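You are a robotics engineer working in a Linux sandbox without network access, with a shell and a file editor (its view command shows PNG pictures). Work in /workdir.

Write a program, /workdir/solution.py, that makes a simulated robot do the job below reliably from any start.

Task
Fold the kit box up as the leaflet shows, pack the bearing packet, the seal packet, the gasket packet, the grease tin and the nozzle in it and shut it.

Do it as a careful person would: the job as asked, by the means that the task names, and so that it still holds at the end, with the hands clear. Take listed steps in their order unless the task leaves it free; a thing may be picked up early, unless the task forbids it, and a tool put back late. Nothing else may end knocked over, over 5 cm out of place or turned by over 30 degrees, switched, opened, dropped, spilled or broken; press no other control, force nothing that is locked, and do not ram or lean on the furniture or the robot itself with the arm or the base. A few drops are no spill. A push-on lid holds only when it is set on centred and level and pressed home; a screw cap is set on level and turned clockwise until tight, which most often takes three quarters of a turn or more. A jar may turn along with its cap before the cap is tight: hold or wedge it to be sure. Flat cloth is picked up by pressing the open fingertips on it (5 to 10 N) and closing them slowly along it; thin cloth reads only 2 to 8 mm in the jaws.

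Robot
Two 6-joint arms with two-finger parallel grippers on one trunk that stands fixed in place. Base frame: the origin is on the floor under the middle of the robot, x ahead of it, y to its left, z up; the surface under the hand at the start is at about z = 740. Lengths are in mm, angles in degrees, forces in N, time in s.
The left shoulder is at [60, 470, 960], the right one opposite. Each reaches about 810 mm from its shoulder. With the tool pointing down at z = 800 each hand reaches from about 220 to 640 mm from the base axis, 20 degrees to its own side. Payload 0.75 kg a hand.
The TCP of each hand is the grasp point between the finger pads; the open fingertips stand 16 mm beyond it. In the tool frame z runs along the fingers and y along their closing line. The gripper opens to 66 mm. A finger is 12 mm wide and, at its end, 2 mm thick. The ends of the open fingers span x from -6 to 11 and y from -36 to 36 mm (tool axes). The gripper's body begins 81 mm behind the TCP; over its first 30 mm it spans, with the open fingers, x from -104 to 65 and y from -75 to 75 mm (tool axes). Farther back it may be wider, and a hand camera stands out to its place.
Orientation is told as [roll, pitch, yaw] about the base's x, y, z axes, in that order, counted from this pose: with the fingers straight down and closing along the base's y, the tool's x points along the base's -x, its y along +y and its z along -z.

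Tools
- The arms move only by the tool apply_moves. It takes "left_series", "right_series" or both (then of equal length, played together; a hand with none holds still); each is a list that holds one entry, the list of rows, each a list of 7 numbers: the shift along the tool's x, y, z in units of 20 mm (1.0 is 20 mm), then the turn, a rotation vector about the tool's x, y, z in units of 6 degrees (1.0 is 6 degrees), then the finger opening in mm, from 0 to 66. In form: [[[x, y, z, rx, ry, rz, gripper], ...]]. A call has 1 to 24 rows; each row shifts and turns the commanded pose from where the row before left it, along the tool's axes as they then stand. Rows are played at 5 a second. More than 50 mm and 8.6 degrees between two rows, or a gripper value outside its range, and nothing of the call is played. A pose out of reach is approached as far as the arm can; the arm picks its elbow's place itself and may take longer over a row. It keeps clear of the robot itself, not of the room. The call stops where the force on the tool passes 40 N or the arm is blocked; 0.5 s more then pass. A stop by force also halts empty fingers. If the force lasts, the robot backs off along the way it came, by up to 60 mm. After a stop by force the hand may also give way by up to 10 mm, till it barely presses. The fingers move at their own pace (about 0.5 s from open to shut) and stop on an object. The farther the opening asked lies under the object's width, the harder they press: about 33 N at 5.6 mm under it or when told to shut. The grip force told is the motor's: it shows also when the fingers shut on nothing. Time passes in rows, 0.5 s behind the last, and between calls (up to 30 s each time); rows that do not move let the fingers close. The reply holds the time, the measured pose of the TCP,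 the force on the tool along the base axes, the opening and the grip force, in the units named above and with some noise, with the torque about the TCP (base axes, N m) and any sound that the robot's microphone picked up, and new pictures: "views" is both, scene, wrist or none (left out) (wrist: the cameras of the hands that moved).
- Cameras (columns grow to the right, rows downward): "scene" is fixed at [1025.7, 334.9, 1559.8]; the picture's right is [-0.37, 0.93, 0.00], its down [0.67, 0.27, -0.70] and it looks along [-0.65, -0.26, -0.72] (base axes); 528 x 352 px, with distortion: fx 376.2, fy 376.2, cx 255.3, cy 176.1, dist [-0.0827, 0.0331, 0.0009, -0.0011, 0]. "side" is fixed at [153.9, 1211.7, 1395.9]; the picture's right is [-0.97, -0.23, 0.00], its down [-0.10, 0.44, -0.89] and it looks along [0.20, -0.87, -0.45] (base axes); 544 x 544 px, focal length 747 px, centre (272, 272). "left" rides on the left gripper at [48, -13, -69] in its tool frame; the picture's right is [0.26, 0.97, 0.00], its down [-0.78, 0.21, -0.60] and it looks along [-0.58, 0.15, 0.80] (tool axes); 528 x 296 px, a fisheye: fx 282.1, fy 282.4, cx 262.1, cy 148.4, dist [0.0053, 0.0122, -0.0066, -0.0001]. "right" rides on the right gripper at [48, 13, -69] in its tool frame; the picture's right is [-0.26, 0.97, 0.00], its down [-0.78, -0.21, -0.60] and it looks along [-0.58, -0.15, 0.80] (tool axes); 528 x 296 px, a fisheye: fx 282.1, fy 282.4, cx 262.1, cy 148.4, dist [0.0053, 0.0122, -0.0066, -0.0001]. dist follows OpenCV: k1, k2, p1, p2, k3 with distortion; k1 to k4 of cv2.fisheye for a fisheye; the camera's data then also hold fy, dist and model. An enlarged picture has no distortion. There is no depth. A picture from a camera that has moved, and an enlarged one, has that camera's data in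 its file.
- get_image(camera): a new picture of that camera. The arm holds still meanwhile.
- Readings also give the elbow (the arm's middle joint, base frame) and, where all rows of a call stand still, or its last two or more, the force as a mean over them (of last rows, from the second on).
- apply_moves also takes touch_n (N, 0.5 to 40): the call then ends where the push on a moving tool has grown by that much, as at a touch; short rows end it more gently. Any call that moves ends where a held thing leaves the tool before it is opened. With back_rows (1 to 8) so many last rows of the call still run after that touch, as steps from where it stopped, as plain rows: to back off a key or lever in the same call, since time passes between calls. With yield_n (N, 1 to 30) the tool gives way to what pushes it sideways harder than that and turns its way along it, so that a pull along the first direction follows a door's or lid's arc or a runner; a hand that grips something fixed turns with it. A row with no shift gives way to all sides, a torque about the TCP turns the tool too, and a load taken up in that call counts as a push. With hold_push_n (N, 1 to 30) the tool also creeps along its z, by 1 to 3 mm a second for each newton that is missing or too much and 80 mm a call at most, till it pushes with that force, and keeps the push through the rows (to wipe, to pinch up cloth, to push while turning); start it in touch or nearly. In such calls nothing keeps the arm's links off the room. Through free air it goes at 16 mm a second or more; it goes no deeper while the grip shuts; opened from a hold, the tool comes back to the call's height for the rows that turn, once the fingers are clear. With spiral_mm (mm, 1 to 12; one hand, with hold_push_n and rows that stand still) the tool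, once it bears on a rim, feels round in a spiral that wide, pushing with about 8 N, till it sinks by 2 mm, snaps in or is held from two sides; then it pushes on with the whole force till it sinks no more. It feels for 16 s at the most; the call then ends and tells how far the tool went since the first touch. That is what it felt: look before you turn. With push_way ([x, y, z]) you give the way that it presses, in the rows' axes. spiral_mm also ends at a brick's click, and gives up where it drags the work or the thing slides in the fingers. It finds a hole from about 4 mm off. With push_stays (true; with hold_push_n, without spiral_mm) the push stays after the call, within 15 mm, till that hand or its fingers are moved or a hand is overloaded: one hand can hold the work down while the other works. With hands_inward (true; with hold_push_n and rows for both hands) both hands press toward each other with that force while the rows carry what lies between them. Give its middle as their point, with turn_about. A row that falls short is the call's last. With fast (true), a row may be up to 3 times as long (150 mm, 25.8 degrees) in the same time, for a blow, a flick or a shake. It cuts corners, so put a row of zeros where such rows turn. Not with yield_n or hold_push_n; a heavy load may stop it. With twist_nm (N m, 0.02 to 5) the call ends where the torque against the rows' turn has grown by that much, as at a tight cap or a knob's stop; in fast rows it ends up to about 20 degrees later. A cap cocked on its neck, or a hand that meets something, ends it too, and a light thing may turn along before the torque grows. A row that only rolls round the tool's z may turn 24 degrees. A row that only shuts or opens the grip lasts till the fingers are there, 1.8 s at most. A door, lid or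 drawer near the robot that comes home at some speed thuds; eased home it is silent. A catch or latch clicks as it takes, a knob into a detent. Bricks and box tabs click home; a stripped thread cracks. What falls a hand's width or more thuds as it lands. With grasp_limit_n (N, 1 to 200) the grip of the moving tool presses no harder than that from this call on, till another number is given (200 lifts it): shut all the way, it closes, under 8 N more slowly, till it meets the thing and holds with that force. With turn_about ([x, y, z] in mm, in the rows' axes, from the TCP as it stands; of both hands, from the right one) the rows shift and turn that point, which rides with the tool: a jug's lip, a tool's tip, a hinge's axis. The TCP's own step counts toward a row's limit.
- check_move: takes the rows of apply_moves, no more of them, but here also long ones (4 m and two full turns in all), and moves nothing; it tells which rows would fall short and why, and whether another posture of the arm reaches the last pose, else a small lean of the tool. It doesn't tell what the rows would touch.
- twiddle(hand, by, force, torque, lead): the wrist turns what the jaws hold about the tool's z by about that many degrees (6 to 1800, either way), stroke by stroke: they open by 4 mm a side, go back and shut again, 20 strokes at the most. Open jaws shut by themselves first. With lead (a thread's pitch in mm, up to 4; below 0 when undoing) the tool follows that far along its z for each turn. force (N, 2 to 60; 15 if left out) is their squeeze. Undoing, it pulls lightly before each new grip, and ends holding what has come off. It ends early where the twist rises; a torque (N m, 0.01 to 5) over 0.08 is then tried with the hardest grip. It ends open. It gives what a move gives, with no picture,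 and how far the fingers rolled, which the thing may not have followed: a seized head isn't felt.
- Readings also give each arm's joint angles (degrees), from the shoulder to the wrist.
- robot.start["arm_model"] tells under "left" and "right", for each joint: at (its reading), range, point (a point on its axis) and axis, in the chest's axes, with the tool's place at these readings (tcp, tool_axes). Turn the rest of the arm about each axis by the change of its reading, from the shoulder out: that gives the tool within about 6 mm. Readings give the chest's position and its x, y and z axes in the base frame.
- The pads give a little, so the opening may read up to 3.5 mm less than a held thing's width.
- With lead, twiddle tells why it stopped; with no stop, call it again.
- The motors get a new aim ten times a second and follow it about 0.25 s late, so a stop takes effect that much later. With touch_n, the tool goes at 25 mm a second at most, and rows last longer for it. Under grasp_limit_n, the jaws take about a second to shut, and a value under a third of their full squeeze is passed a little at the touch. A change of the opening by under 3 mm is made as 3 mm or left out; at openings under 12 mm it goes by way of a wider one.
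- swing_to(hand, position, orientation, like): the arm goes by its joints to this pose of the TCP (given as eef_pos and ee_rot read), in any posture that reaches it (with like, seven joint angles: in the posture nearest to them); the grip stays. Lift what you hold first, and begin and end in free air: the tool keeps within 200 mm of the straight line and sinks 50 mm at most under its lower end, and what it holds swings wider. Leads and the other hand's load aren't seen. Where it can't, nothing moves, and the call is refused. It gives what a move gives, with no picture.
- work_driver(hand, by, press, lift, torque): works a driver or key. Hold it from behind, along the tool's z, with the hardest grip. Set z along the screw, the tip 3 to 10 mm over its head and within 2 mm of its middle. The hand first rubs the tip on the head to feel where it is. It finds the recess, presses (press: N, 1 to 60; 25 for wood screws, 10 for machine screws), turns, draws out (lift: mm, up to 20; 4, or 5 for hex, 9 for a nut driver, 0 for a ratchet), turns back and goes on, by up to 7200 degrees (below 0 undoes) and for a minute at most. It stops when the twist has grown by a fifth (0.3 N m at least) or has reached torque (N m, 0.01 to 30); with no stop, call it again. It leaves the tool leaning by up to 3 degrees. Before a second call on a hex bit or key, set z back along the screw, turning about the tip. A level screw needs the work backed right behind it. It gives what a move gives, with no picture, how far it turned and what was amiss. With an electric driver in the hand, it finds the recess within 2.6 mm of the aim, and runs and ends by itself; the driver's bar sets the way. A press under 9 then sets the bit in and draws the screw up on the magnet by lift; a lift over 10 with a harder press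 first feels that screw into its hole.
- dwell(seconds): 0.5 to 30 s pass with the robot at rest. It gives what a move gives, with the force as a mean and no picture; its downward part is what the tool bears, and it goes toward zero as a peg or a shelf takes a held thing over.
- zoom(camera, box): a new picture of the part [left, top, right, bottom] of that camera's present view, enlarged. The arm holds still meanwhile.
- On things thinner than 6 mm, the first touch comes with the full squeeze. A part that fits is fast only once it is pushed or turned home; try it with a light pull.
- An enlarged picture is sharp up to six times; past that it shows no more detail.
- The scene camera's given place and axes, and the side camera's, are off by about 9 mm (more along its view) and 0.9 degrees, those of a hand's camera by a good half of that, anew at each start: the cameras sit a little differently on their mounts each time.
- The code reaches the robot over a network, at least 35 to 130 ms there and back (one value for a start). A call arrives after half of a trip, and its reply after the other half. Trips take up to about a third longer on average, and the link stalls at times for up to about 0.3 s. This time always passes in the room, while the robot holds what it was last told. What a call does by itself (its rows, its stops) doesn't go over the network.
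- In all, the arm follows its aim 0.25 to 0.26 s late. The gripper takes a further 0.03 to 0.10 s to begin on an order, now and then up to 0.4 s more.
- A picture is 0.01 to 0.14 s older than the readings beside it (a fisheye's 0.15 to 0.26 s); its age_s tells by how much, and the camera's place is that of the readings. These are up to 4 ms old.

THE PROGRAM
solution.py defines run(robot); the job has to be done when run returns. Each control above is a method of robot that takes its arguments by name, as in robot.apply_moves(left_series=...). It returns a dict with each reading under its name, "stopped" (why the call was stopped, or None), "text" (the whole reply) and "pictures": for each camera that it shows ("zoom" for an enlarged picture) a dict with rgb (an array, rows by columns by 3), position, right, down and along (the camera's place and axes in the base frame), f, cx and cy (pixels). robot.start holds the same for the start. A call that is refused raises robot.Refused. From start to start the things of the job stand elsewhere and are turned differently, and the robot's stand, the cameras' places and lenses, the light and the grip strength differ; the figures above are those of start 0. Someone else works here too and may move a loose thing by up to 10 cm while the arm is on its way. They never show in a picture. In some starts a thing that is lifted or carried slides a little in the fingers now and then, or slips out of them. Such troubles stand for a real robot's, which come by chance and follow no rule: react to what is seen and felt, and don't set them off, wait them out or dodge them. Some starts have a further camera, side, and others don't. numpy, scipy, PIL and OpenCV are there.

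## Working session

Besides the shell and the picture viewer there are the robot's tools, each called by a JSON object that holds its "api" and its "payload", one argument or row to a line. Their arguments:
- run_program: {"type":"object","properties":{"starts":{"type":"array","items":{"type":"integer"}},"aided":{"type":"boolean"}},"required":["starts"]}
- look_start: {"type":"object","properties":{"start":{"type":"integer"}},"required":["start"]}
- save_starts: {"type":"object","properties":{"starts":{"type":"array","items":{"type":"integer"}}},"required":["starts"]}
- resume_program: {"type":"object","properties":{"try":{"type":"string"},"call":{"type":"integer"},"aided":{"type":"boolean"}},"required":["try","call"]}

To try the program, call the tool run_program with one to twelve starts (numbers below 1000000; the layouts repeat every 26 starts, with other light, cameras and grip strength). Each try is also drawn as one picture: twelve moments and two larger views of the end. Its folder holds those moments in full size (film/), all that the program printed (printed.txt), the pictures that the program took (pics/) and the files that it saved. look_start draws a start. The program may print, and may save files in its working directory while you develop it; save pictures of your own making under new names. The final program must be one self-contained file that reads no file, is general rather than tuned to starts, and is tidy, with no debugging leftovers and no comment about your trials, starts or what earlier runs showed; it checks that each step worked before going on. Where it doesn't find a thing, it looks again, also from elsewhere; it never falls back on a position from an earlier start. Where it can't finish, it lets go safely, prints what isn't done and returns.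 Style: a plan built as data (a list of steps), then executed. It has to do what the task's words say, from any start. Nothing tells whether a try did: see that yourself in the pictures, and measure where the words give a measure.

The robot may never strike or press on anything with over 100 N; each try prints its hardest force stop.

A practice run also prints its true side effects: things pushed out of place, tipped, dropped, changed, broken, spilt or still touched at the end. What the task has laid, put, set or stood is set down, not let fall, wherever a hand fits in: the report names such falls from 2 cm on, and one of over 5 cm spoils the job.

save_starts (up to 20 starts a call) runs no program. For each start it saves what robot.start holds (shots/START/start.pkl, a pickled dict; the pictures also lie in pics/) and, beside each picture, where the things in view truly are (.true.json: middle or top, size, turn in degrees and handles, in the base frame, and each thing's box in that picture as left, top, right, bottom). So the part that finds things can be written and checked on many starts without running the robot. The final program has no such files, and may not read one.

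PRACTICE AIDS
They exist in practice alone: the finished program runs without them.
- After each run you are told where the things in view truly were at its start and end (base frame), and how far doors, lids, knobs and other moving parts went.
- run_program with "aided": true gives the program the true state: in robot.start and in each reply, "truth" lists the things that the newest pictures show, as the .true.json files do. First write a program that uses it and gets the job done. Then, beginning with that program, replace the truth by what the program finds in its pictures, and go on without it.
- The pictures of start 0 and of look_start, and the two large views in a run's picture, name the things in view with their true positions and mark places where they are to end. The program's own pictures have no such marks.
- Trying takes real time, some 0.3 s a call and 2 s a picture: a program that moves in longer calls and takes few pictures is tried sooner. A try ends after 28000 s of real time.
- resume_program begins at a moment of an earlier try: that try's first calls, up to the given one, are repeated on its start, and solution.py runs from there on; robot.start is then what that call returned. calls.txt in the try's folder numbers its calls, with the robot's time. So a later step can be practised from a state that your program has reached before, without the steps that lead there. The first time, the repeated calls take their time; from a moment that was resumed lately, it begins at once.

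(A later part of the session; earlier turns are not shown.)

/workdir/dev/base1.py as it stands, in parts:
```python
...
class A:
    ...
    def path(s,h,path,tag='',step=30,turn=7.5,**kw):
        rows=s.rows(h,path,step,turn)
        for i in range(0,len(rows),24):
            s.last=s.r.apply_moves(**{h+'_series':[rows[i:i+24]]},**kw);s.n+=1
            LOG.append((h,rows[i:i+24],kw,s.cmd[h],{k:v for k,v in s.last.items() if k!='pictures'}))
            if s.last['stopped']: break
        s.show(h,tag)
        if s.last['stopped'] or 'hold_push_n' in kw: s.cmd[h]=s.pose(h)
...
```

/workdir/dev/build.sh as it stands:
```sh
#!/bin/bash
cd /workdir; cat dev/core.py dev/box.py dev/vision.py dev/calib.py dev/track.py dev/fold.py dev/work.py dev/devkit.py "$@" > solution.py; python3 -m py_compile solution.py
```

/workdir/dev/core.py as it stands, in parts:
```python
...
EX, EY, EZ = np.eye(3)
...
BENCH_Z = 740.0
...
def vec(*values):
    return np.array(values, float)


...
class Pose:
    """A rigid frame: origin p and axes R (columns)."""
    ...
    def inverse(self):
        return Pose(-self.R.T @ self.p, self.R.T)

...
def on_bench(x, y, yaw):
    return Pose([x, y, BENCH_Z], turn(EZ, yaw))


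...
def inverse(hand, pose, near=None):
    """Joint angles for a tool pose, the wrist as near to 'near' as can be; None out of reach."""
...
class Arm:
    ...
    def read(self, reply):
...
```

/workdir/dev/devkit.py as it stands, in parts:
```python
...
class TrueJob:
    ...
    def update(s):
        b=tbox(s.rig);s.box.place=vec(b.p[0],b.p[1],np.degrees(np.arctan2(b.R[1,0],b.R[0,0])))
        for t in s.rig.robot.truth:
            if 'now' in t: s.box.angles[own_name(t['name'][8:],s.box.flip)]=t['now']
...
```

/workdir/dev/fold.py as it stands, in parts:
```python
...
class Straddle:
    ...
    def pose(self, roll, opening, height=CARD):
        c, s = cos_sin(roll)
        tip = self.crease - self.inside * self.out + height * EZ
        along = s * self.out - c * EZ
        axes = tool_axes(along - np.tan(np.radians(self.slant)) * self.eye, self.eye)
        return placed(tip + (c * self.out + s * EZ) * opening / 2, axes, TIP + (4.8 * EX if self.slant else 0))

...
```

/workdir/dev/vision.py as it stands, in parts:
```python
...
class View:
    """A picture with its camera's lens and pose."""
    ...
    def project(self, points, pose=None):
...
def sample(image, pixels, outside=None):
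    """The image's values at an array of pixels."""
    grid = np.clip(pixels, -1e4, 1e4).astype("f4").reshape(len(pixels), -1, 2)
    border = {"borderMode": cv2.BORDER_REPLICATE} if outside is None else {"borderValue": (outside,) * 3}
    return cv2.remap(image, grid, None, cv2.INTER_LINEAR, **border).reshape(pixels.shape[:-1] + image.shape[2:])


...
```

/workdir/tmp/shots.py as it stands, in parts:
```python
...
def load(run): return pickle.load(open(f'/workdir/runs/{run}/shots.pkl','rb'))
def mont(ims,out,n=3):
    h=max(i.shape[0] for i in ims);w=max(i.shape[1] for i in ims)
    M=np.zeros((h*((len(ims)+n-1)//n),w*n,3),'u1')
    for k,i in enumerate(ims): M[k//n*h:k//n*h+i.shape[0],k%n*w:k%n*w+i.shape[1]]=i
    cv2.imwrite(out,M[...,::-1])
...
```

View /workdir/tmp/m.png

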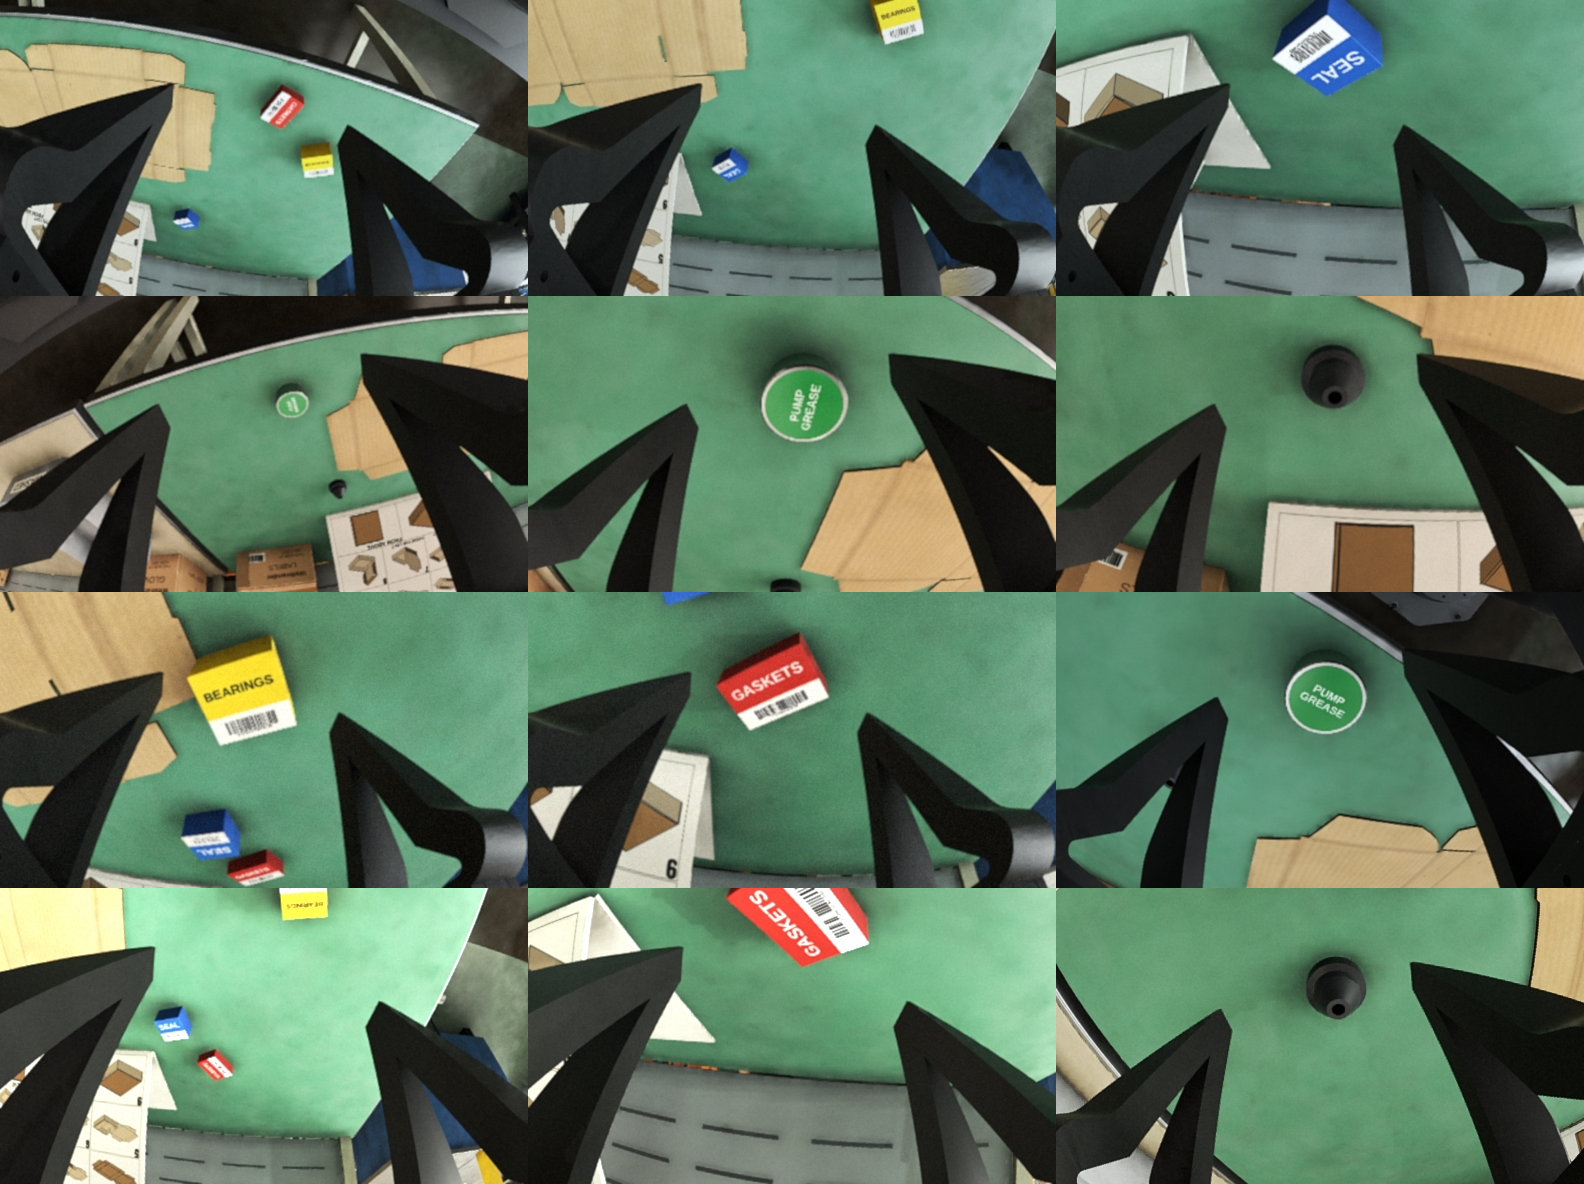

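```bash
cd /workdir; python3 - <<'E'
import sys;sys.path.insert(0,'tmp')
from shots import *
ims=[]
for run in('057_start5','057_start17','057_start1','057_start24'):
    L=load(run);p=L[-1][2]['rgb'];v=S.View(L[-1][2],S.Pose(*L[-1][3]))
    t=[t for t in L[-1][6] if t['name']=='nozzle'][0];u=v.project(np.array([t['centre']]))[0].astype(int)
    c=p[max(u[1]-50,0):u[1]+50,u[0]-50:u[0]+50];ims.append(cv2.resize(np.clip((c/255.)**.55*255,0,255).astype('u1'),None,fx=3,fy=3,interpolation=cv2.INTER_CUBIC))
for run,k in(('057_start5',11),('057_start1',11),('057_start24',11),('057_start10',11)):
    L=load(run);p=L[k][2]['rgb'];v=S.View(L[k][2],S.Pose(*L[k][3]))
    t=[t for t in L[k][6] if t['name']=='nozzle']
    if not t: continue
    u=v.project(np.array([t[0]['centre']]))[0].astype(int)
    c=p[max(u[1]-38,0):u[1]+37,max(u[0]-38,0):u[0]+37]
    if c.size: ims.append(cv2.resize(np.clip((c/255.)**.55*255,0,255).astype('u1'),None,fx=4,fy=4,interpolation=cv2.INTER_CUBIC))
mont(ims,'tmp/m.png',4)
E
```

```text
(no output)
```

View /workdir/tmp/m.png

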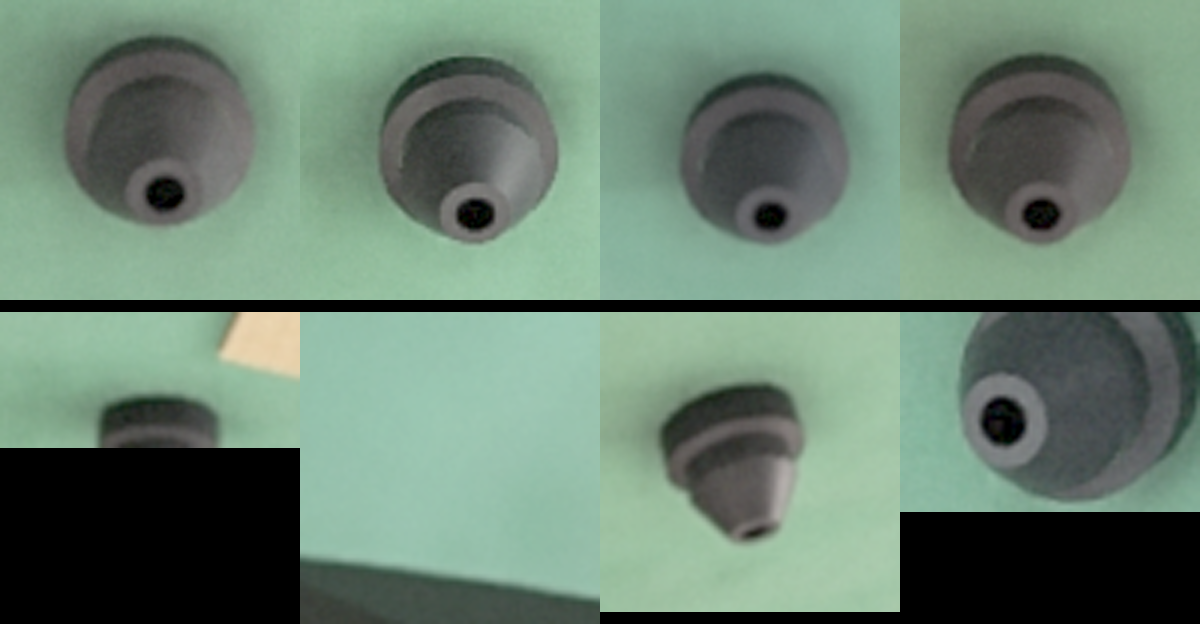

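```bash
cd /workdir; cat > dev/parts.py <<'E'


# ---------------------------------------------------------------- finding the parts

def ring(radius, height):
    return [(radius * np.cos(a), radius * np.sin(a), height) for a in np.linspace(0, 2 * np.pi, 24, endpoint=False)]


def block(size):
    return [(x * size[0] / 2, y * size[1] / 2, z * size[2]) for x in (-1, 1) for y in (-1, 1) for z in (0, 1)]


class Part:
    """A thing to be packed: its size, its colour, its place in the box and where it was last seen (x, y, turn)."""

    def __init__(self, name, size, colour, slot, tips, shape=None):
        self.name, self.size, self.colour, self.slot, self.tips = name, vec(*size), colour, slot, tips
        self.round = shape is not None
        self.shape = np.array(shape or block(size), float)
        self.place = None

    def yaws(self):
        return [0] if self.round else np.arange(0, 90 if self.size[0] == self.size[1] else 180, 3.0)


def kit():
    return {part.name: part for part in [
        Part("bearing packet", (46, 46, 28), "yellow", (-44, 19), 7),
        Part("seal packet", (40, 40, 26), "blue", (6, 22), 7),
        Part("gasket packet", (36, 52, 18), "red", (51, 16), 4),
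        Part("grease tin", (43, 43, 22), "green", (-33, -37), 6, ring(21.3, 22)),
        Part("nozzle", (34, 34, 30), "black", (28, -38), 2.5, ring(17, 0) + ring(17, 9) + ring(6, 30))]}


def colour_maps(rgb, fingers):
    """For each colour that matters, which pixels have it."""
    smooth = cv2.GaussianBlur(rgb.astype("f4") / 255, (0, 0), 0.7)
    hue, strength, light = np.moveaxis(cv2.cvtColor(smooth, cv2.COLOR_RGB2HSV), -1, 0)
    greenness = smooth[..., 1] / (smooth[..., 0] + smooth[..., 2] + 0.1)
    greenish = (hue > 95) & (hue < 175) & (strength > 0.17) & (light > 0.1)
    usual = greenish & (light > 0.25) if np.any(greenish & (light > 0.25)) else light >= 0
    bench_light, lit = np.median(light[usual]), light > 0.1
    maps = {"yellow": (hue > 43) & (hue < 72) & (strength > 0.62) & lit,
            "blue": (hue > 200) & (hue < 250) & (strength > 0.5) & lit,
            "red": ((hue > 340) | (hue < 12)) & (strength > 0.55) & lit,
            "green": greenish & (greenness > 1.27 * np.median(greenness[usual])) & (light > 0.6 * bench_light),
            "black": (light < 0.62 * bench_light) & (strength * light < 0.075) & ~(greenish & (strength > 0.3)),
            "white": (strength < 0.2) & (light > min(1.05 * bench_light, 0.85)),
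            "bench": greenish,
            "card": (hue > 18) & (hue < 62) & (strength > 0.22) & (strength < 0.75) & lit,
            "seen": light >= 0}
    return {name: (pixels & ~fingers).astype("f4") for name, pixels in maps.items()}


class Survey(View):
    """A hand camera's picture, sorted by colour."""

    def __init__(self, picture, pose, fingers):
        super().__init__(picture, pose)
        self.maps = colour_maps(self.rgb, fingers)

    def from_above(self, middle, reach, step, height, *colours):
        """These colours' maps, laid on a level square about 'middle'."""
        xs, ys = np.meshgrid(*[np.arange(-reach, reach + step / 2, step)] * 2, indexing="ij")
        pixels = self.project(np.dstack([xs + middle[0], ys + middle[1], xs * 0 + BENCH_Z + height]))
        return [sample(self.maps[colour], pixels, 0) for colour in colours]

    def fit_part(self, part, near, floor):
        """The place near a point where the part's outline fits best, and how well: 1 is perfect."""
        level = floor + part.size[2] / 2
        own, white, bench, card, seen = self.from_above(near, 75, 1.0, level, part.colour, "white", "bench", "card", "seen")
        body = own if part.colour == "black" else np.maximum(own, white)
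        ground, eye, best = np.maximum(bench, card) * (1 - body), self.pose.p, (0.0, None)
        for yaw in part.yaws():
            corners = on_bench(*near, yaw)(part.shape + floor * EZ)
            corners = eye + (corners - eye) * (eye[2] - BENCH_Z - level) / (eye[2] - corners[:, 2:])
            inside = np.zeros((111, 111), "u1")
            cv2.fillConvexPoly(inside, cv2.convexHull(np.round((corners[:, 1::-1] - near[::-1] + 55) * 8).astype("i4")), 1, shift=3)
            rim = cv2.dilate(inside, cv2.getStructuringElement(cv2.MORPH_ELLIPSE, (15, 15))) - inside
            filled, coloured, spilt, clear, around = (cv2.matchTemplate(image, (mask / mask.sum()).astype("f4"), cv2.TM_CCORR) for image, mask
                                                      in ((body, inside), (own, inside), (body, rim), (ground, rim), (seen, rim)))
            score = (filled - 0.7 * spilt) * np.clip(coloured / 0.3, 0, 1) * np.clip(clear / (0.6 * around + 0.01), 0, 1)
            i, j = np.unravel_index(np.argmax(score), score.shape)
            if score[i, j] > best[0]:
                best = (score[i, j] * (around[i, j] > 0.7), np.r_[near + (i - 20, j - 20), yaw])
        return best

    def find_part(self, part, middle, reach, floor=0.0):
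        """The part's place within 'reach' of a point, or None."""
        step, found = 3.0, [(0.0, None)]
        own, bench, card = self.from_above(middle, reach, step, floor + part.size[2] / 2, part.colour, "bench", "card")
        votes = cv2.blur(own, (11, 11)) * cv2.blur(np.maximum(bench, card), (33, 33)) * (1 - cv2.blur(own, (33, 33))) ** 2
        for _ in range(4):
            i, j = np.unravel_index(np.argmax(votes), votes.shape)
            if votes[i, j] < 0.06:
                break
            found.append(self.fit_part(part, middle[:2] + vec(i, j) * step - reach, floor))
            cv2.circle(votes, (int(j), int(i)), 15, 0, -1)
        score, place = max(found, key=lambda entry: entry[0])
        if score > 0.45:
            score, place = self.fit_part(part, place[:2], floor)
        self.score = score
        return place if score > 0.62 else None
E
sed -i 's#dev/track.py dev/fold.py#dev/track.py dev/parts.py dev/fold.py#' dev/build.sh; dev/build.sh
cat > tmp/t2.py <<'E'
import sys,time;sys.path.insert(0,'/workdir/tmp')
from shots import *
K=S.kit()
for st in sys.argv[1:]:
    run=f'057_start{st}';L=load(run);ck=pickle.load(open(f'runs/{run}/ck_cal.pkl','rb'))
    T={}
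    import json
    for f in glob.glob(f'shots/{st}/pics/*.true.json'):
        for t in json.load(open(f))['things']: T[t['name']]=t
    b=T['kit box'];gauge=S.on_bench(*ck[4])*S.on_bench(*b['centre'][:2],b['yaw']+180).inverse()
    fing={h:cv2.dilate(cv2.morphologyEx((np.percentile([s[2]['rgb'].max(2) for s in L if s[1]==h],70,axis=0)<60).astype('u1'),cv2.MORPH_OPEN,np.ones((7,7),'u1')),np.ones((7,7),'u1'))>0 for h in('left','right')}
    for k,(n,h,p,c,t,w,tr) in enumerate(L):
        T.update({t['name']:t for t in tr})
        s=S.Survey(p,S.Pose(*c),fing[h]);o=''
        for nm,part in K.items():
            tp=gauge(T[nm]['centre']);u=s.project(tp[None])[0];vis=10<u[0]<518 and 10<u[1]<286 and not fing[h][int(u[1]),int(u[0])] and np.linalg.norm(tp-c[0])<520
            pl=s.find_part(part,S.vec(480,380*(1 if h=='left' else -1)),300)
            if pl is not None:
                e=pl[:2]-tp[:2];dy=0 if part.round else (pl[2]-T[nm]['yaw']-(90 if nm[:2]=='ga' else 0)-ck[4][2]+b['yaw']+180+45*(1+(nm[:2]=='ga')))%(90*(1+(nm[:2]=='ga')))-45*(1+(nm[:2]=='ga'))
                o+=f" {nm[:2]}{'!!' if np.abs(e).max()>8 else ''}({e[0]:.0f},{e[1]:.0f},{dy:.0f};{s.score:.2f})"
            elif vis or s.score>.45: o+=f' {nm[:2]}-{"MISS" if vis else "fp"}({s.score:.2f})'
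        print(st,k,h[0],f'z{c[0][2]:.0f}',o)
E
python3 tmp/t2.py 5 17 > tmp/o1 & python3 tmp/t2.py 11 2 > tmp/o2; wait; cat tmp/o1 tmp/o2
```

```text
5 0 l z1053  be(0,-1,2;0.81) se(-4,1,-1;0.64) ga-MISS(0.57)
5 1 l z1048  be(1,0,8;0.73) se(-2,1,2;0.75)
5 2 l z1050  be(1,-1,-1;0.84) ga(1,-1,-0;0.65)
5 3 l z1049  be(1,-1,-1;0.82) se(-2,3,2;0.70) ga(1,-0,-0;0.68)
5 4 l z895  be(0,0,2;0.83)
5 5 l z869  se(1,1,2;0.82)
5 6 l z891  ga(1,1,-0;0.71)
5 7 r z1053  gr-MISS(0.00) no(-4,1,0;0.66)
5 8 r z1050  no(-2,0,0;0.83)
5 9 r z1052  gr-MISS(0.51)
5 10 r z1050  gr-MISS(0.00) no(1,3,0;0.72)
5 11 r z882  gr(-1,2,0;0.67)
5 12 r z889  no(-1,-1,0;0.94)
17 0 l z1052  be(-2,0,3;0.68) se(-2,1,-8;0.72) no-fp(0.57)
17 1 l z1048  se(1,2,-2;0.77) ga-MISS(0.57) no-fp(0.59)
17 2 l z1052  be(2,-3,-6;0.73) no-fp(0.53)
17 3 l z1049  be(3,-1,9;0.76) se(4,-1,7;0.72)
17 4 l z877  be(2,-1,0;0.83) se(1,1,7;0.78) no-fp(0.55)
17 5 l z871  se(3,-1,-2;0.87) no-fp(0.55)
17 6 l z847  ga-MISS(0.57)
17 7 r z1053  gr-MISS(0.00) no-MISS(0.28)
17 8 r z1050  no(-3,0,0;0.79)
17 9 r z1052  gr-MISS(0.00) no(-1,-1,0;0.73)
17 10 r z1048  gr-MISS(0.00) no(-1,-1,0;0.83)
17 11 r z885  gr-MISS(0.17) no(-1,-1,0;0.82)
17 12 r z891  no(-3,-1,0;0.91)
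11 0 l z1053  be(-1,1,-1;0.83) se-fp(0.60) ga-fp(0.59)
11 1 l z1050  be-MISS(0.59) se(-4,2,-2;0.70) ga(-3,1,-2;0.68)
11 2 l z1052  be(0,4,5;0.62)
11 3 l z1049  be(-5,5,2;0.82) se!!(-9,11,7;0.64) ga-fp(0.57)
11 4 l z896  be(-3,1,-1;0.86) se(-6,3,-2;0.78) ga(-6,2,-8;0.68) no-fp(0.50)
11 5 l z896  se(-2,1,-2;0.80) ga(-1,-0,-5;0.72)
11 6 l z888  ga(-1,1,-2;0.76)
11 7 r z1052  gr-MISS(0.31) no(0,0,0;0.79)
11 8 r z1050 
11 9 r z1053  no(1,1,0;0.84)
11 10 r z1048  no(0,-2,0;0.68)
11 11 r z890  gr(2,1,0;0.63)
11 12 r z895  no(1,0,0;0.91)
2 0 l z1053  be(3,0,-1;0.73) se(2,-1,6;0.73) ga(3,1,1;0.68)
2 1 l z1050  se(3,-1,-0;0.76)
2 2 l z1050  se-MISS(0.22)
2 3 l z1049  be(3,2,2;0.79) se(2,1,3;0.77) ga-MISS(0.57)
2 4 l z885  be(2,0,-1;0.81) se(1,-1,-0;0.86)
2 5 l z887  se(3,-1,-0;0.85)
2 6 l z883  be(4,-2,8;0.73) se-MISS(0.00) ga(4,1,1;0.75)
2 7 r z1051  no(-1,1,0;0.78)
2 8 r z1050  gr-MISS(0.41)
2 9 r z1052 
2 10 r z1049 
2 11 r z893  gr-MISS(0.25)
2 12 r z898  gr-MISS(0.00) no(-1,1,0;0.88)
```

```bash
cd /workdir; cat > tmp/t3.py <<'E'
import sys;sys.path.insert(0,'tmp')
from shots import *
ims=[]
for st,k in((5,0),(5,7),(17,11),(11,6),(2,12),(17,1)):
    L=load(f'057_start{st}');n,h,p,c,t,w,tr=L[k]
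    fing=cv2.dilate(cv2.morphologyEx((np.percentile([s[2]['rgb'].max(2) for s in L if s[1]==h],70,axis=0)<60).astype('u1'),cv2.MORPH_OPEN,np.ones((7,7),'u1')),np.ones((7,7),'u1'))>0
    m=S.colour_maps(p['rgb'],fing);o=np.full(p['rgb'].shape,100,'u1')
    for nm,col in(('bench',(60,120,90)),('card',(170,130,90)),('white',(255,255,255)),('black',(0,0,0)),('yellow',(255,255,0)),('blue',(0,0,255)),('red',(255,0,0)),('green',(0,255,0))): o[m[nm]>0]=col
    o[fing]=(120,0,120);ims+=[p['rgb'],o]
mont(ims,'tmp/m.png',4)
E
python3 tmp/t3.py
```

```text
(no output)
```

View /workdir/tmp/m.png

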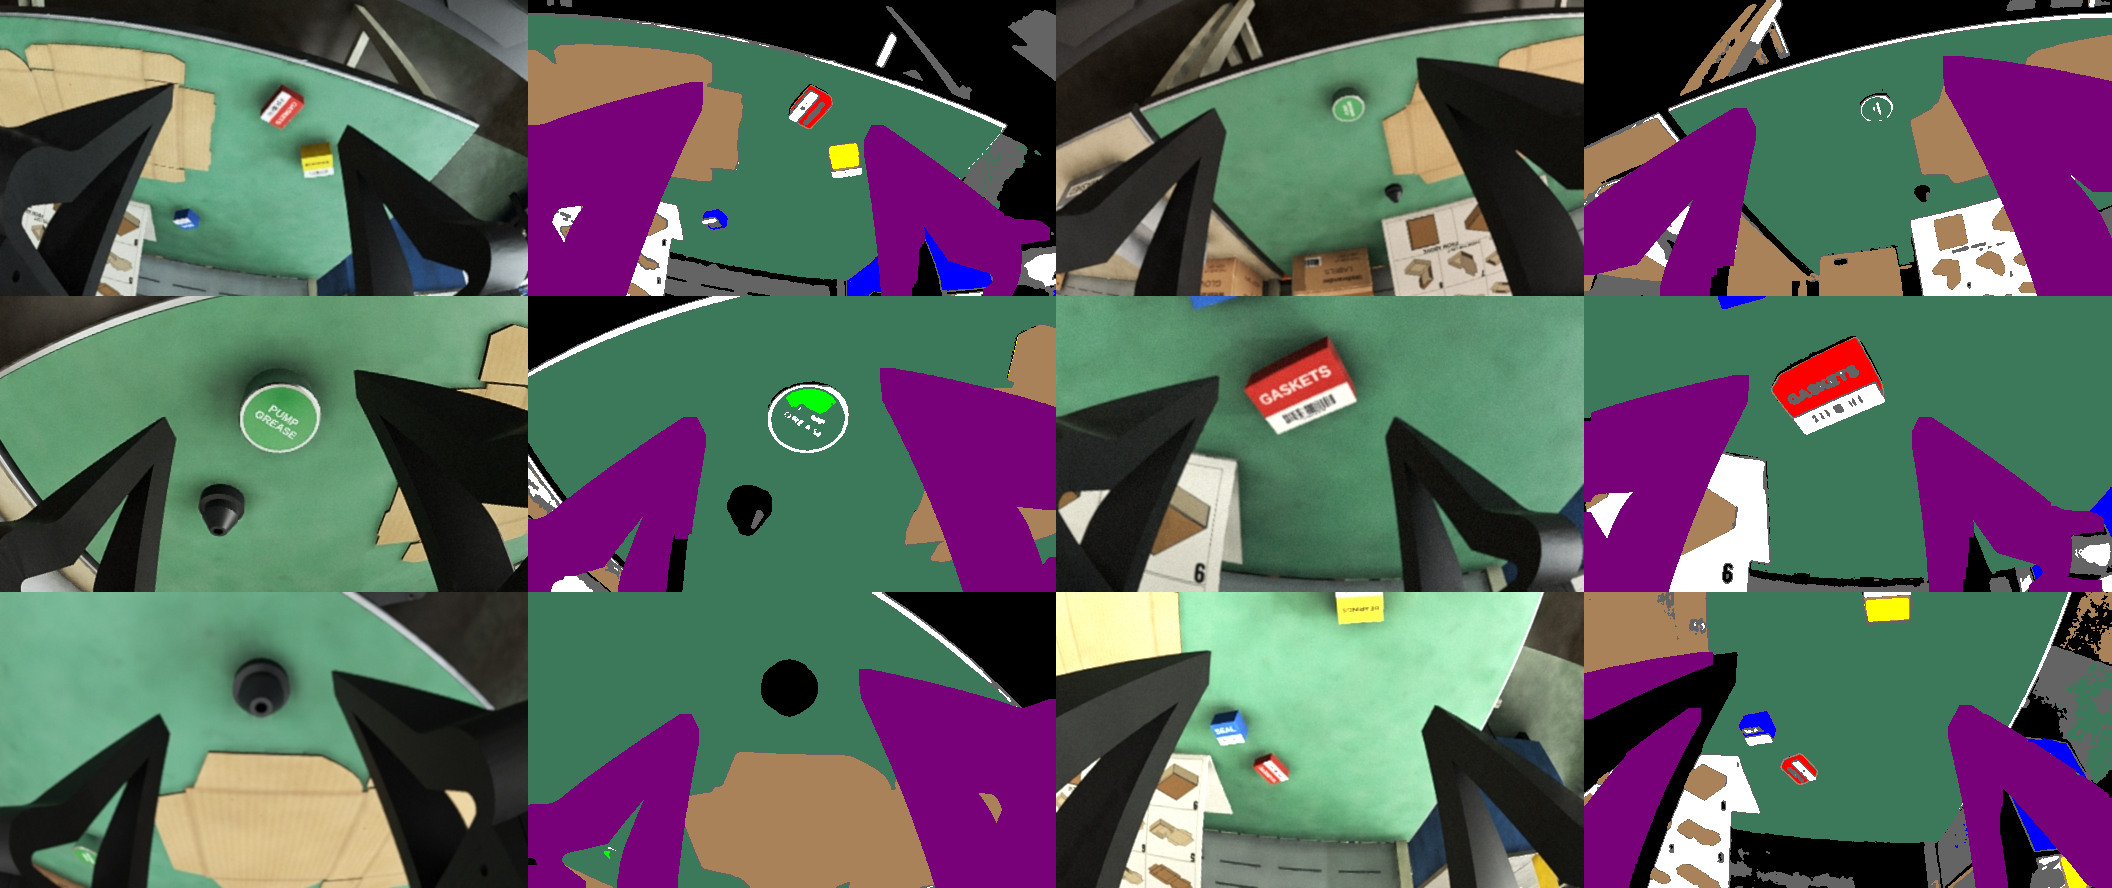

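```bash
cd /workdir; python3 - <<'E'
s=open('dev/parts.py').read()
i=s.index('def colour_maps')
s=s[:i]+'''def colour_maps(rgb):
    """For each colour that matters, how far each pixel has it."""
    smooth = cv2.GaussianBlur(rgb.astype("f4") / 255, (0, 0), 0.7)
    hue, strength, light = np.moveaxis(cv2.cvtColor(smooth, cv2.COLOR_RGB2HSV), -1, 0)
    lit = light > 0.1
    bench = (hue > 95) & (hue < 178) & (strength > 0.14) & lit
    card = (hue > 16) & (hue < 64) & (strength > 0.18) & (strength < np.where(hue > 43, 0.62, 0.85)) & lit
    usual = np.median(light[(bench | card) & (light > 0.25)]) if np.any((bench | card) & (light > 0.25)) else 0.5
    streaks = cv2.morphologyEx(smooth[..., 2], cv2.MORPH_TOPHAT, np.ones((9, 9), "u1")) / usual
    maps = {"yellow": (hue > 43) & (hue < 72) & (strength > 0.62) & lit,
            "blue": (hue > 200) & (hue < 250) & (strength > 0.5) & lit,
            "red": ((hue > 340) | (hue < 12)) & (strength > 0.55) & lit,
            "black": (light < 0.62 * usual) & (strength * light < 0.075) & ~((bench | card) & (strength > 0.3)),
            "white line": np.clip((streaks - 0.06) / 0.1, 0, 1),
            "bench": bench, "ground": bench | card, "thing": ~(bench | card), "seen": light >= 0}
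    return {name: pixels.astype("f4") for name, pixels in maps.items()}


def finger_mask(pictures):
    """The pixels that the open fingers cover in all pictures of a hand's camera."""
    dark = (np.mean([colour_maps(rgb)["black"] for rgb in pictures], 0) > 0.7).astype("u1")
    return cv2.dilate(cv2.morphologyEx(dark, cv2.MORPH_OPEN, np.ones((5, 5), "u1")), np.ones((7, 7), "u1")).astype("f4")


class Survey(View):
    """A hand camera's picture, sorted by colour."""

    def __init__(self, picture, pose, fingers):
        super().__init__(picture, pose)
        self.maps = {name: pixels * (1 - fingers) for name, pixels in colour_maps(self.rgb).items()}

    def from_above(self, middle, reach, step, height, *colours):
        """These colours' maps, laid on a level square about 'middle'."""
        xs, ys = np.meshgrid(*[np.arange(-reach, reach + step / 2, step)] * 2, indexing="ij")
        pixels = self.project(np.dstack([xs + middle[0], ys + middle[1], xs * 0 + BENCH_Z + height]))
        return [sample(self.maps[colour], pixels, 0) for colour in colours]

    def match(self, part, near, reach, step, floor, yaws):
        """For each turn and each place within 'reach' of a point, how well the part's outline fits there: 1 is perfect."""
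        lined, eye, half = part.colour == "white line", self.pose.p, int(54 / step)
        level = floor + part.size[2] / (1 if lined else 2)
        own, body, ground, seen = self.from_above(near, reach + 54, step, level, part.colour,
                                                  part.colour if part.round else "thing", "ground", "seen")
        for yaw in yaws:
            corners = on_bench(*near, yaw)(part.shape + floor * EZ)
            corners = eye + (corners - eye) * (eye[2] - BENCH_Z - level) / (eye[2] - corners[:, 2:])
            hull = cv2.convexHull(np.round(((corners[:, 1::-1] - near[::-1]) / step + half) * 8).astype("i4"))
            inside = cv2.fillConvexPoly(np.zeros((2 * half + 1,) * 2, "u1"), hull, 1, shift=3)
            rim = cv2.dilate(inside, cv2.getStructuringElement(cv2.MORPH_ELLIPSE, (2 * int(7 / step) + 1,) * 2)) - inside
            if lined:
                inside = cv2.polylines(inside * 0, [hull], True, 1, shift=3)
            filled, coloured, spilt, clear, around = (
                cv2.matchTemplate(image, (mask / mask.sum()).astype("f4"), cv2.TM_CCORR)
                for image, mask in ((body, inside), (own, inside), (body, rim), (ground, rim), (seen, rim)))
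            yield ((filled - 0.7 * spilt) * np.clip(coloured / 0.3, 0, 1) * np.clip(clear / (0.6 * around + 0.01), 0, 1)
                   * np.clip(around * 5 - 3, 0, 1))

    def fit_part(self, part, near, floor):
        scores = np.array(list(self.match(part, near, 16, 1.0, floor, part.yaws())))
        k, i, j = np.unravel_index(np.argmax(scores), scores.shape)
        return scores.max(), np.r_[near + (i - 16, j - 16), part.yaws()[k]]

    def find_part(self, part, middle, reach, floor=0.0):
        """The part's place within 'reach' of a point, or None."""
        step, found = 2.0, [(0.0, None)]
        votes = next(self.match(part, middle[:2], reach, step, floor, [0]))
        for _ in range(3):
            i, j = np.unravel_index(np.argmax(votes), votes.shape)
            if votes[i, j] > 0.2:
                found.append(self.fit_part(part, middle[:2] + vec(i, j) * step - reach, floor))
            cv2.circle(votes, (int(j), int(i)), 20, 0, -1)
        score, place = max(found, key=lambda entry: entry[0])
        if score > 0.4:
            score, place = self.fit_part(part, place[:2], floor)
        self.score = score
        return place if score > 0.6 else None
'''
s=s.replace('"green", (-33, -37), 6, ring(21.3, 22)','"white line", (-33, -37), 6, ring(20.8, 22)')
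open('dev/parts.py','w').write(s)
t=open('tmp/t2.py').read()
import re
t=re.sub(r"    fing=.*\n","    fing={h:S.finger_mask([s[2]['rgb'] for s in L if s[1]==h]) for h in('left','right')}\n",t)
t=t.replace("print(st,k,h[0],f'z{c[0][2]:.0f}',o)","print(f'{st}.{k}',o.replace('0.','.'),end=' |' if k%13 not in(6,12) else '\\n')").replace('s.score>.45','s.score>.4')
open('tmp/t2.py','w').write(t)
E
dev/build.sh; time (python3 tmp/t2.py 5 17 1 24 > tmp/o1 & python3 tmp/t2.py 11 2 10 15 > tmp/o2; wait); cat tmp/o1 tmp/o2
```

```text
5.0  be(-3,-2,-1;.82) se(-4,1,-4;.87) ga(-1,1,3;.87) no!!(-313,930,0;.60) |5.1  be!!(8,3,-7;.66) se(-2,2,-1;.91) no-fp(.55) |5.2  be(-1,-2,2;.84) ga(-0,-0,-0;.91) no-fp(.56) |5.3  be(-2,1,-1;.82) se(-3,5,-1;.83) ga(1,2,3;.88) no-fp(.46) |5.4  be(-1,0,2;.91) |5.5  se(1,1,2;.95) |5.6  ga(-0,1,-0;.94)
5.7  gr(-4,3,0;.84) no(-4,1,0;.66) |5.8  no(-2,0,0;.83) |5.9  gr-MISS(.56) no-fp(.43) |5.10  gr-MISS(.32) no(1,3,0;.74) |5.11  gr(-1,3,0;.77) |5.12  no(-1,-1,0;.94)
17.0  be(-0,-1,-3;.72) se(-2,1,-2;.90) ga(-7,-0,-13;.64) no-fp(.58) |17.1  be-fp(.48) se(-0,2,1;.93) ga(2,2,-4;.80) no-fp(.58) |17.2  be(3,0,0;.77) no-fp(.55) |17.3  be(4,-1,-3;.73) se(3,-1,1;.88) ga-fp(.60) no-fp(.55) |17.4  be(2,-1,0;.92) se(1,1,4;.91) |17.5  se(2,-1,1;.96) |17.6  ga!!(20,-0,53;.61)
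17.7  gr-MISS(.40) no-MISS(.57) |17.8  no(-3,0,0;.80) |17.9  gr(-1,0,0;.84) no(-1,-1,0;.73) |17.10  gr(-1,0,0;.81) no(-1,-1,0;.83) |17.11  gr(-1,0,0;.77) no(-1,-1,0;.82) |17.12  no(-3,-1,0;.91)
1.0  be(7,-4,6;.71) se(5,-1,-0;.93) ga(3,-3,-4;.87) no-fp(.53) |1.1  be(3,-5,3;.79) ga(2,-3,2;.91) |1.2  se(4,0,-0;.94) no-fp(.55) |1.3  be-fp(.59) se!!(11,-1,-0;.78) ga(5,-4,-1;.73) |1.4  be(5,-3,-0;.92) |1.5  se(3,0,-0;.97) ga(2,-1,-1;.92) |1.6  be(4,-4,-0;.89) ga(3,-3,-1;.95)
1.7  gr-fp(.44) no(-0,-0,0;.72) |1.8  gr-MISS(.57) |1.9  no(-2,-2,0;.78) |1.10  no!!(-10,-12,0;.67) |1.11  gr-MISS(.57) |1.12  no(-2,-1,0;.91)
24.0  be(5,2,0;.80) se(5,0,-1;.93) ga(4,-2,4;.86) no!!(-196,857,0;.63) |24.1  ga(3,-4,1;.92) no-fp(.57) |24.2  be(8,4,0;.78) se(6,1,-1;.94) ga-MISS(.00) no-fp(.59) |24.3  be-fp(.42) se(7,2,2;.90) ga(7,-2,-2;.86) no-fp(.58) |24.4  be(6,2,-3;.93) se(6,1,-1;.95) ga(3,-0,-2;.85) |24.5  se(6,0,-1;.97) ga(3,-1,-2;.92) |24.6  se-fp(.41) ga(5,-1,-2;.94)
24.7  gr(-3,2,0;.86) no(-2,2,0;.84) |24.8  no-MISS(.59) |24.9  gr(-5,2,0;.85) no(-6,1,0;.87) |24.10  gr(-0,6,0;.61) no!!(1,9,0;.77) |24.11  gr(-3,0,0;.82) no(-2,-1,0;.84) |24.12  no(-2,-0,0;.93)
11.0  be(-4,1,-1;.79) se(-3,3,1;.84) ga(-3,2,1;.74) no-fp(.55) |11.1  be-MISS(.52) se(-4,2,1;.93) ga(-5,1,-2;.86) no-fp(.57) |11.2  be-MISS(.59) ga-fp(.44) no-fp(.58) |11.3  be!!(-7,9,-1;.76) se!!(-8,10,-2;.90) ga(-7,5,4;.80) |11.4  be(-4,1,-1;.90) se(-6,3,-2;.93) ga(-6,1,4;.84) |11.5  se(-2,2,-2;.96) ga(-1,-4,-2;.82) |11.6  ga(-2,-0,1;.93)
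11.7  gr(1,1,0;.88) no(0,0,0;.79) |11.8  gr-fp(.59) |11.9  no(1,1,0;.84) |11.10  no(0,-2,0;.68) |11.11  gr(1,1,0;.81) |11.12  no(1,0,0;.91)
2.0  be(2,0,-4;.82) se(2,-0,-0;.93) ga(2,1,1;.90) no-fp(.57) |2.1  se(2,-1,-0;.95) no-fp(.52) |2.2  be-MISS(.29) se!!(5,11,6;.61) no-fp(.52) |2.3  be(2,2,-1;.77) se(3,2,-0;.93) ga(6,2,-2;.81) no-fp(.50) |2.4  be(1,0,-1;.90) se(1,-1,-0;.96) |2.5  se(3,-1,-0;.97) |2.6  be(3,-4,-4;.74) se-MISS(.37) ga(3,0,1;.94)
2.7  gr-fp(.41) no(-1,1,0;.78) |2.8  gr-MISS(.51) |2.9  no-fp(.45) |2.10  no-fp(.44) |2.11  gr(-1,-2,0;.80) |2.12  gr-MISS(.00) no(-2,0,0;.88)
10.0  be(-1,-2,-2;.83) se(0,-1,-2;.91) ga(-1,-1,8;.80) no!!(-157,975,0;.62) |10.1  se(-1,-1,1;.94) ga(1,-3,-1;.87) no-fp(.56) |10.2  se(1,-2,-2;.92) no-fp(.59) |10.3  se(5,-6,-2;.89) ga!!(6,-10,2;.84) no-fp(.47) |10.4  be(-1,0,-2;.92) ga(-2,1,5;.88) |10.5  se(1,-0,-2;.97) |10.6  ga(1,-1,2;.95)
10.7  gr-MISS(.44) no(-0,2,0;.72) |10.8  gr(2,4,0;.88) |10.9  gr-MISS(.56) no-fp(.42) |10.10  gr-fp(.49) no!!(5,9,0;.72) |10.11  gr(2,3,0;.88) no(8,2,0;.64) |10.12  no(2,3,0;.90)
15.0  be(-0,1,-1;.76) se(1,2,-1;.93) ga(-2,1,-2;.80) no-fp(.55) |15.1  ga(8,3,1;.77) |15.2  be(1,2,2;.79) se-fp(.52) ga(1,2,-2;.83) no-fp(.50) |15.3  be-MISS(.41) se(1,2,-1;.93) ga(1,5,1;.75) gr-fp(.42) no-fp(.46) |15.4  be(-0,1,-1;.88) ga(-1,1,-5;.84) |15.5  se(0,2,-1;.96) |15.6  ga(-1,1,1;.91)
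15.7  gr-MISS(.40) no(1,-1,0;.77) |15.8  |15.9  gr-MISS(.43) |15.10  gr-fp(.43) no(4,-2,0;.66) |15.11  gr(2,-0,0;.79) |15.12  gr-MISS(.27) no(3,-0,0;.90)
real	0m42.511s
user	1m17.307s
sys	0m2.111s
```

```bash
cd /workdir; cat > tmp/t3.py <<'E'
import sys;sys.path.insert(0,'tmp')
from shots import *
ims=[]
for st,k in((5,10),(17,7),(15,7),(15,9),(1,11),(10,7),(2,8),(1,8)):
    L=load(f'057_start{st}');n,h,p,c,t,w,tr=L[k]
    s=S.Survey(p,S.Pose(*c),S.finger_mask([s[2]['rgb'] for s in L if s[1]==h]));t=[t for t in tr if t['name']=='grease tin'][0]['centre']
    s.maps['rgb']=p['rgb'];a,b=s.from_above(np.array(t),45,.5,22,'rgb','white line')
    ims.append(np.vstack([a,np.dstack([b*255]*3).astype('u1')]))
mont(ims,'tmp/m.png',8)
E
python3 tmp/t3.py
```

```text
(no output)
```

View /workdir/tmp/m.png

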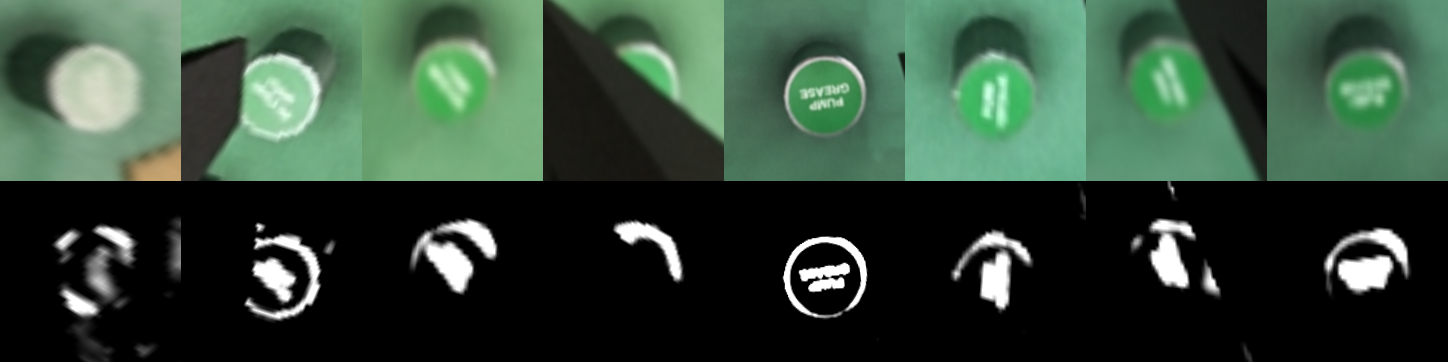

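```bash
cd /workdir; python3 - <<'E'
s=open('dev/parts.py').read()
s=s.replace('''    maps = {"yellow"''','''    greenness = smooth[..., 1] / (smooth[..., 0] + smooth[..., 2] + 0.1)
    vivid = bench & (light > 0.6 * usual) & (greenness > 1.2 * np.median(np.r_[greenness[bench], 0.75]))
    maps = {"yellow"''')
s=s.replace('''"white line": np.clip((streaks - 0.06) / 0.1, 0, 1),''','''"green and white": vivid | (streaks > 0.1) | ((strength < 0.17) & (light > usual)),''')
s=s.replace('''    return {name: pixels.astype("f4") for name, pixels in maps.items()}''','''    maps["packet"] = maps["yellow"] | maps["blue"] | maps["red"]
    return {name: pixels.astype("f4") for name, pixels in maps.items()}''')
s=s.replace('"white line", (-33, -37), 6, ring(20.8, 22)','"green and white", (-33, -37), 6, ring(20.3, 22)')
a=s.index('        lined, eye, half');b=s.index('        for yaw in yaws:')
s=s[:a]+'''        eye, half, level = self.pose.p, int(54 / step), floor + part.shape[:, 2].mean()
        own, body, ground, seen, packet = self.from_above(near, reach + 54, step, level, part.colour, "thing", "ground", "seen", "packet")
        if part.round:
            own = body = cv2.morphologyEx(own, cv2.MORPH_CLOSE, disc(8 / step)) - 2 * packet
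'''+s[b:]
s=s.replace('''cv2.getStructuringElement(cv2.MORPH_ELLIPSE, (2 * int(7 / step) + 1,) * 2)) - inside
            if lined:
                inside = cv2.polylines(inside * 0, [hull], True, 1, shift=3)
''','''disc(7 / step)) - inside
''')
s=s.replace('(filled - 0.7 * spilt)','(filled - (1.4 if part.round else 0.7) * np.abs(spilt))')
s=s.replace('''def block(size)''','''def disc(radius):
    return cv2.getStructuringElement(cv2.MORPH_ELLIPSE, (2 * int(radius) + 1,) * 2)


def block(size)''')
s=s.replace('(strength > 0.18) & (strength < np.where','(strength > 0.22) & (strength < np.where')
open('dev/parts.py','w').write(s)
t=open('tmp/t2.py').read()
t=t.replace("o+=f\" {nm[:2]}{'!!'","o+=f\" {nm[:2]}{'!!'").replace("if pl is not None:","if pl is not None and nm[:2] not in('gr','no') and np.abs(pl[:2]-tp[:2]).max()<14: pass\n            elif pl is not None:")
open('tmp/t2.py','w').write(t)
E
dev/build.sh; python3 tmp/t2.py 5 17 1 24 > tmp/o1 & python3 tmp/t2.py 11 2 10 15 > tmp/o2; wait; cat tmp/o1 tmp/o2 | sed -E 's/[0-9]+\.[0-9]+  \|//g'
```

```text
5.0  gr-fp(.56) |5.1  gr-fp(.46) no!!(-7,934,0;.75) |5.2  gr-fp(.44) no-fp(.60) |5.3  gr-fp(.54) |5.4  gr-fp(.47) |5.6 
5.7  gr(-4,3,0;.79) no(-4,1,0;.68) |5.8  no(-2,0,0;.84) |5.9  gr(-5,5,0;.76) |5.10  gr-MISS(.50) no(1,3,0;.75) |5.11  gr(-1,2,0;.89) |5.12  no(-1,-1,0;.94)
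17.0  gr!!(352,707,0;.64) |17.1  be-fp(.48) gr-fp(.47) no-fp(.47) |17.2  gr-fp(.42) no-fp(.58) |17.3  ga-fp(.60) gr!!(281,629,0;.63) |17.6  ga!!(20,-0,53;.61)
17.7  gr(-3,7,0;.62) no-MISS(.28) |17.8  no(-2,-1,0;.87) |17.9  gr(-1,0,0;.79) no(-1,-1,0;.80) |17.10  gr(-2,0,0;.77) no(-1,-1,0;.83) |17.11  gr(-1,-1,0;.90) no(-1,-1,0;.91) |17.12  no(-2,-1,0;.92)
1.0  gr-fp(.57) |1.1  gr-fp(.47) |1.2  no!!(33,928,0;.65) |1.3  gr-fp(.54) |1.4  gr-fp(.46) |1.6 
1.7  gr(-2,1,0;.72) no(-0,-0,0;.75) |1.8  gr!!(-10,-5,0;.86) |1.9  no(-2,-2,0;.79) |1.10  gr!!(-23,-17,0;.74) no!!(-10,-12,0;.68) |1.11  gr(-6,-5,0;.93) |1.12  no(-2,-1,0;.91)
24.0  gr-fp(.46) |24.1  no!!(107,854,0;.76) |24.2  ga-MISS(.00) no!!(-1,856,0;.78) |24.3  be-fp(.42) gr!!(152,655,0;.68) |24.4  gr-fp(.45) |24.6  se-fp(.41)
24.7  gr(-3,2,0;.76) no(-2,2,0;.86) |24.8  gr-fp(.49) no-MISS(.52) |24.9  gr(-5,2,0;.80) no(-6,2,0;.89) |24.10  gr(1,6,0;.62) no!!(1,9,0;.80) |24.11  gr(-3,0,0;.88) no(-2,-1,0;.86) |24.12  no(-2,-0,0;.88)
11.0  gr!!(379,572,0;.70) |11.1  be-MISS(.53) gr-fp(.48) no!!(197,974,0;.74) |11.2  be-MISS(.60) ga-fp(.44) gr!!(380,590,0;.62) |11.3  gr!!(375,583,0;.69) |11.4  gr-fp(.47) |11.6 
11.7  gr(1,1,0;.79) no(0,0,0;.81) |11.9  no(1,1,0;.85) |11.10  no(1,-1,0;.69) |11.11  gr(1,1,0;.91) |11.12  no(1,0,0;.91)
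2.1  gr-fp(.45) no-fp(.47) |2.2  be-MISS(.29) no-fp(.59) |2.3  gr-fp(.56) |2.6  se-MISS(.35)
2.7  gr(-0,-1,0;.62) no(-0,2,0;.79) |2.8  gr!!(-8,-8,0;.70) |2.9  gr-fp(.43) |2.10  gr-fp(.60) |2.11  gr(-1,-2,0;.91) |2.12  gr-MISS(.00) no(-1,1,0;.89)
10.0  gr-fp(.46) no-fp(.50) |10.1  no!!(141,974,0;.84) |10.2  no!!(31,973,0;.74) |10.3  gr!!(4,539,0;.72) |10.4  gr-fp(.49) |10.5  no-fp(.46) |10.6 
10.7  gr(-1,2,0;.86) no(1,1,0;.74) |10.8  gr(2,4,0;.70) |10.9  gr-MISS(.60) no-fp(.41) |10.10  gr!!(5,10,0;.60) no(4,8,0;.73) |10.11  gr(2,3,0;.87) no(8,2,0;.61) |10.12  no(2,3,0;.90)
15.0  gr-fp(.45) |15.2  se-fp(.52) gr-fp(.45) |15.3  be-MISS(.42) gr!!(-105,544,0;.79) |15.6 
15.7  gr(-1,1,0;.82) no(1,-1,0;.78) |15.8  gr-fp(.45) |15.9  gr-MISS(.42) no-fp(.51) |15.10  gr-fp(.52) no(4,-1,0;.67) |15.11  gr(2,-0,0;.90) |15.12  gr(1,3,0;.77) no(3,-0,0;.91)
```

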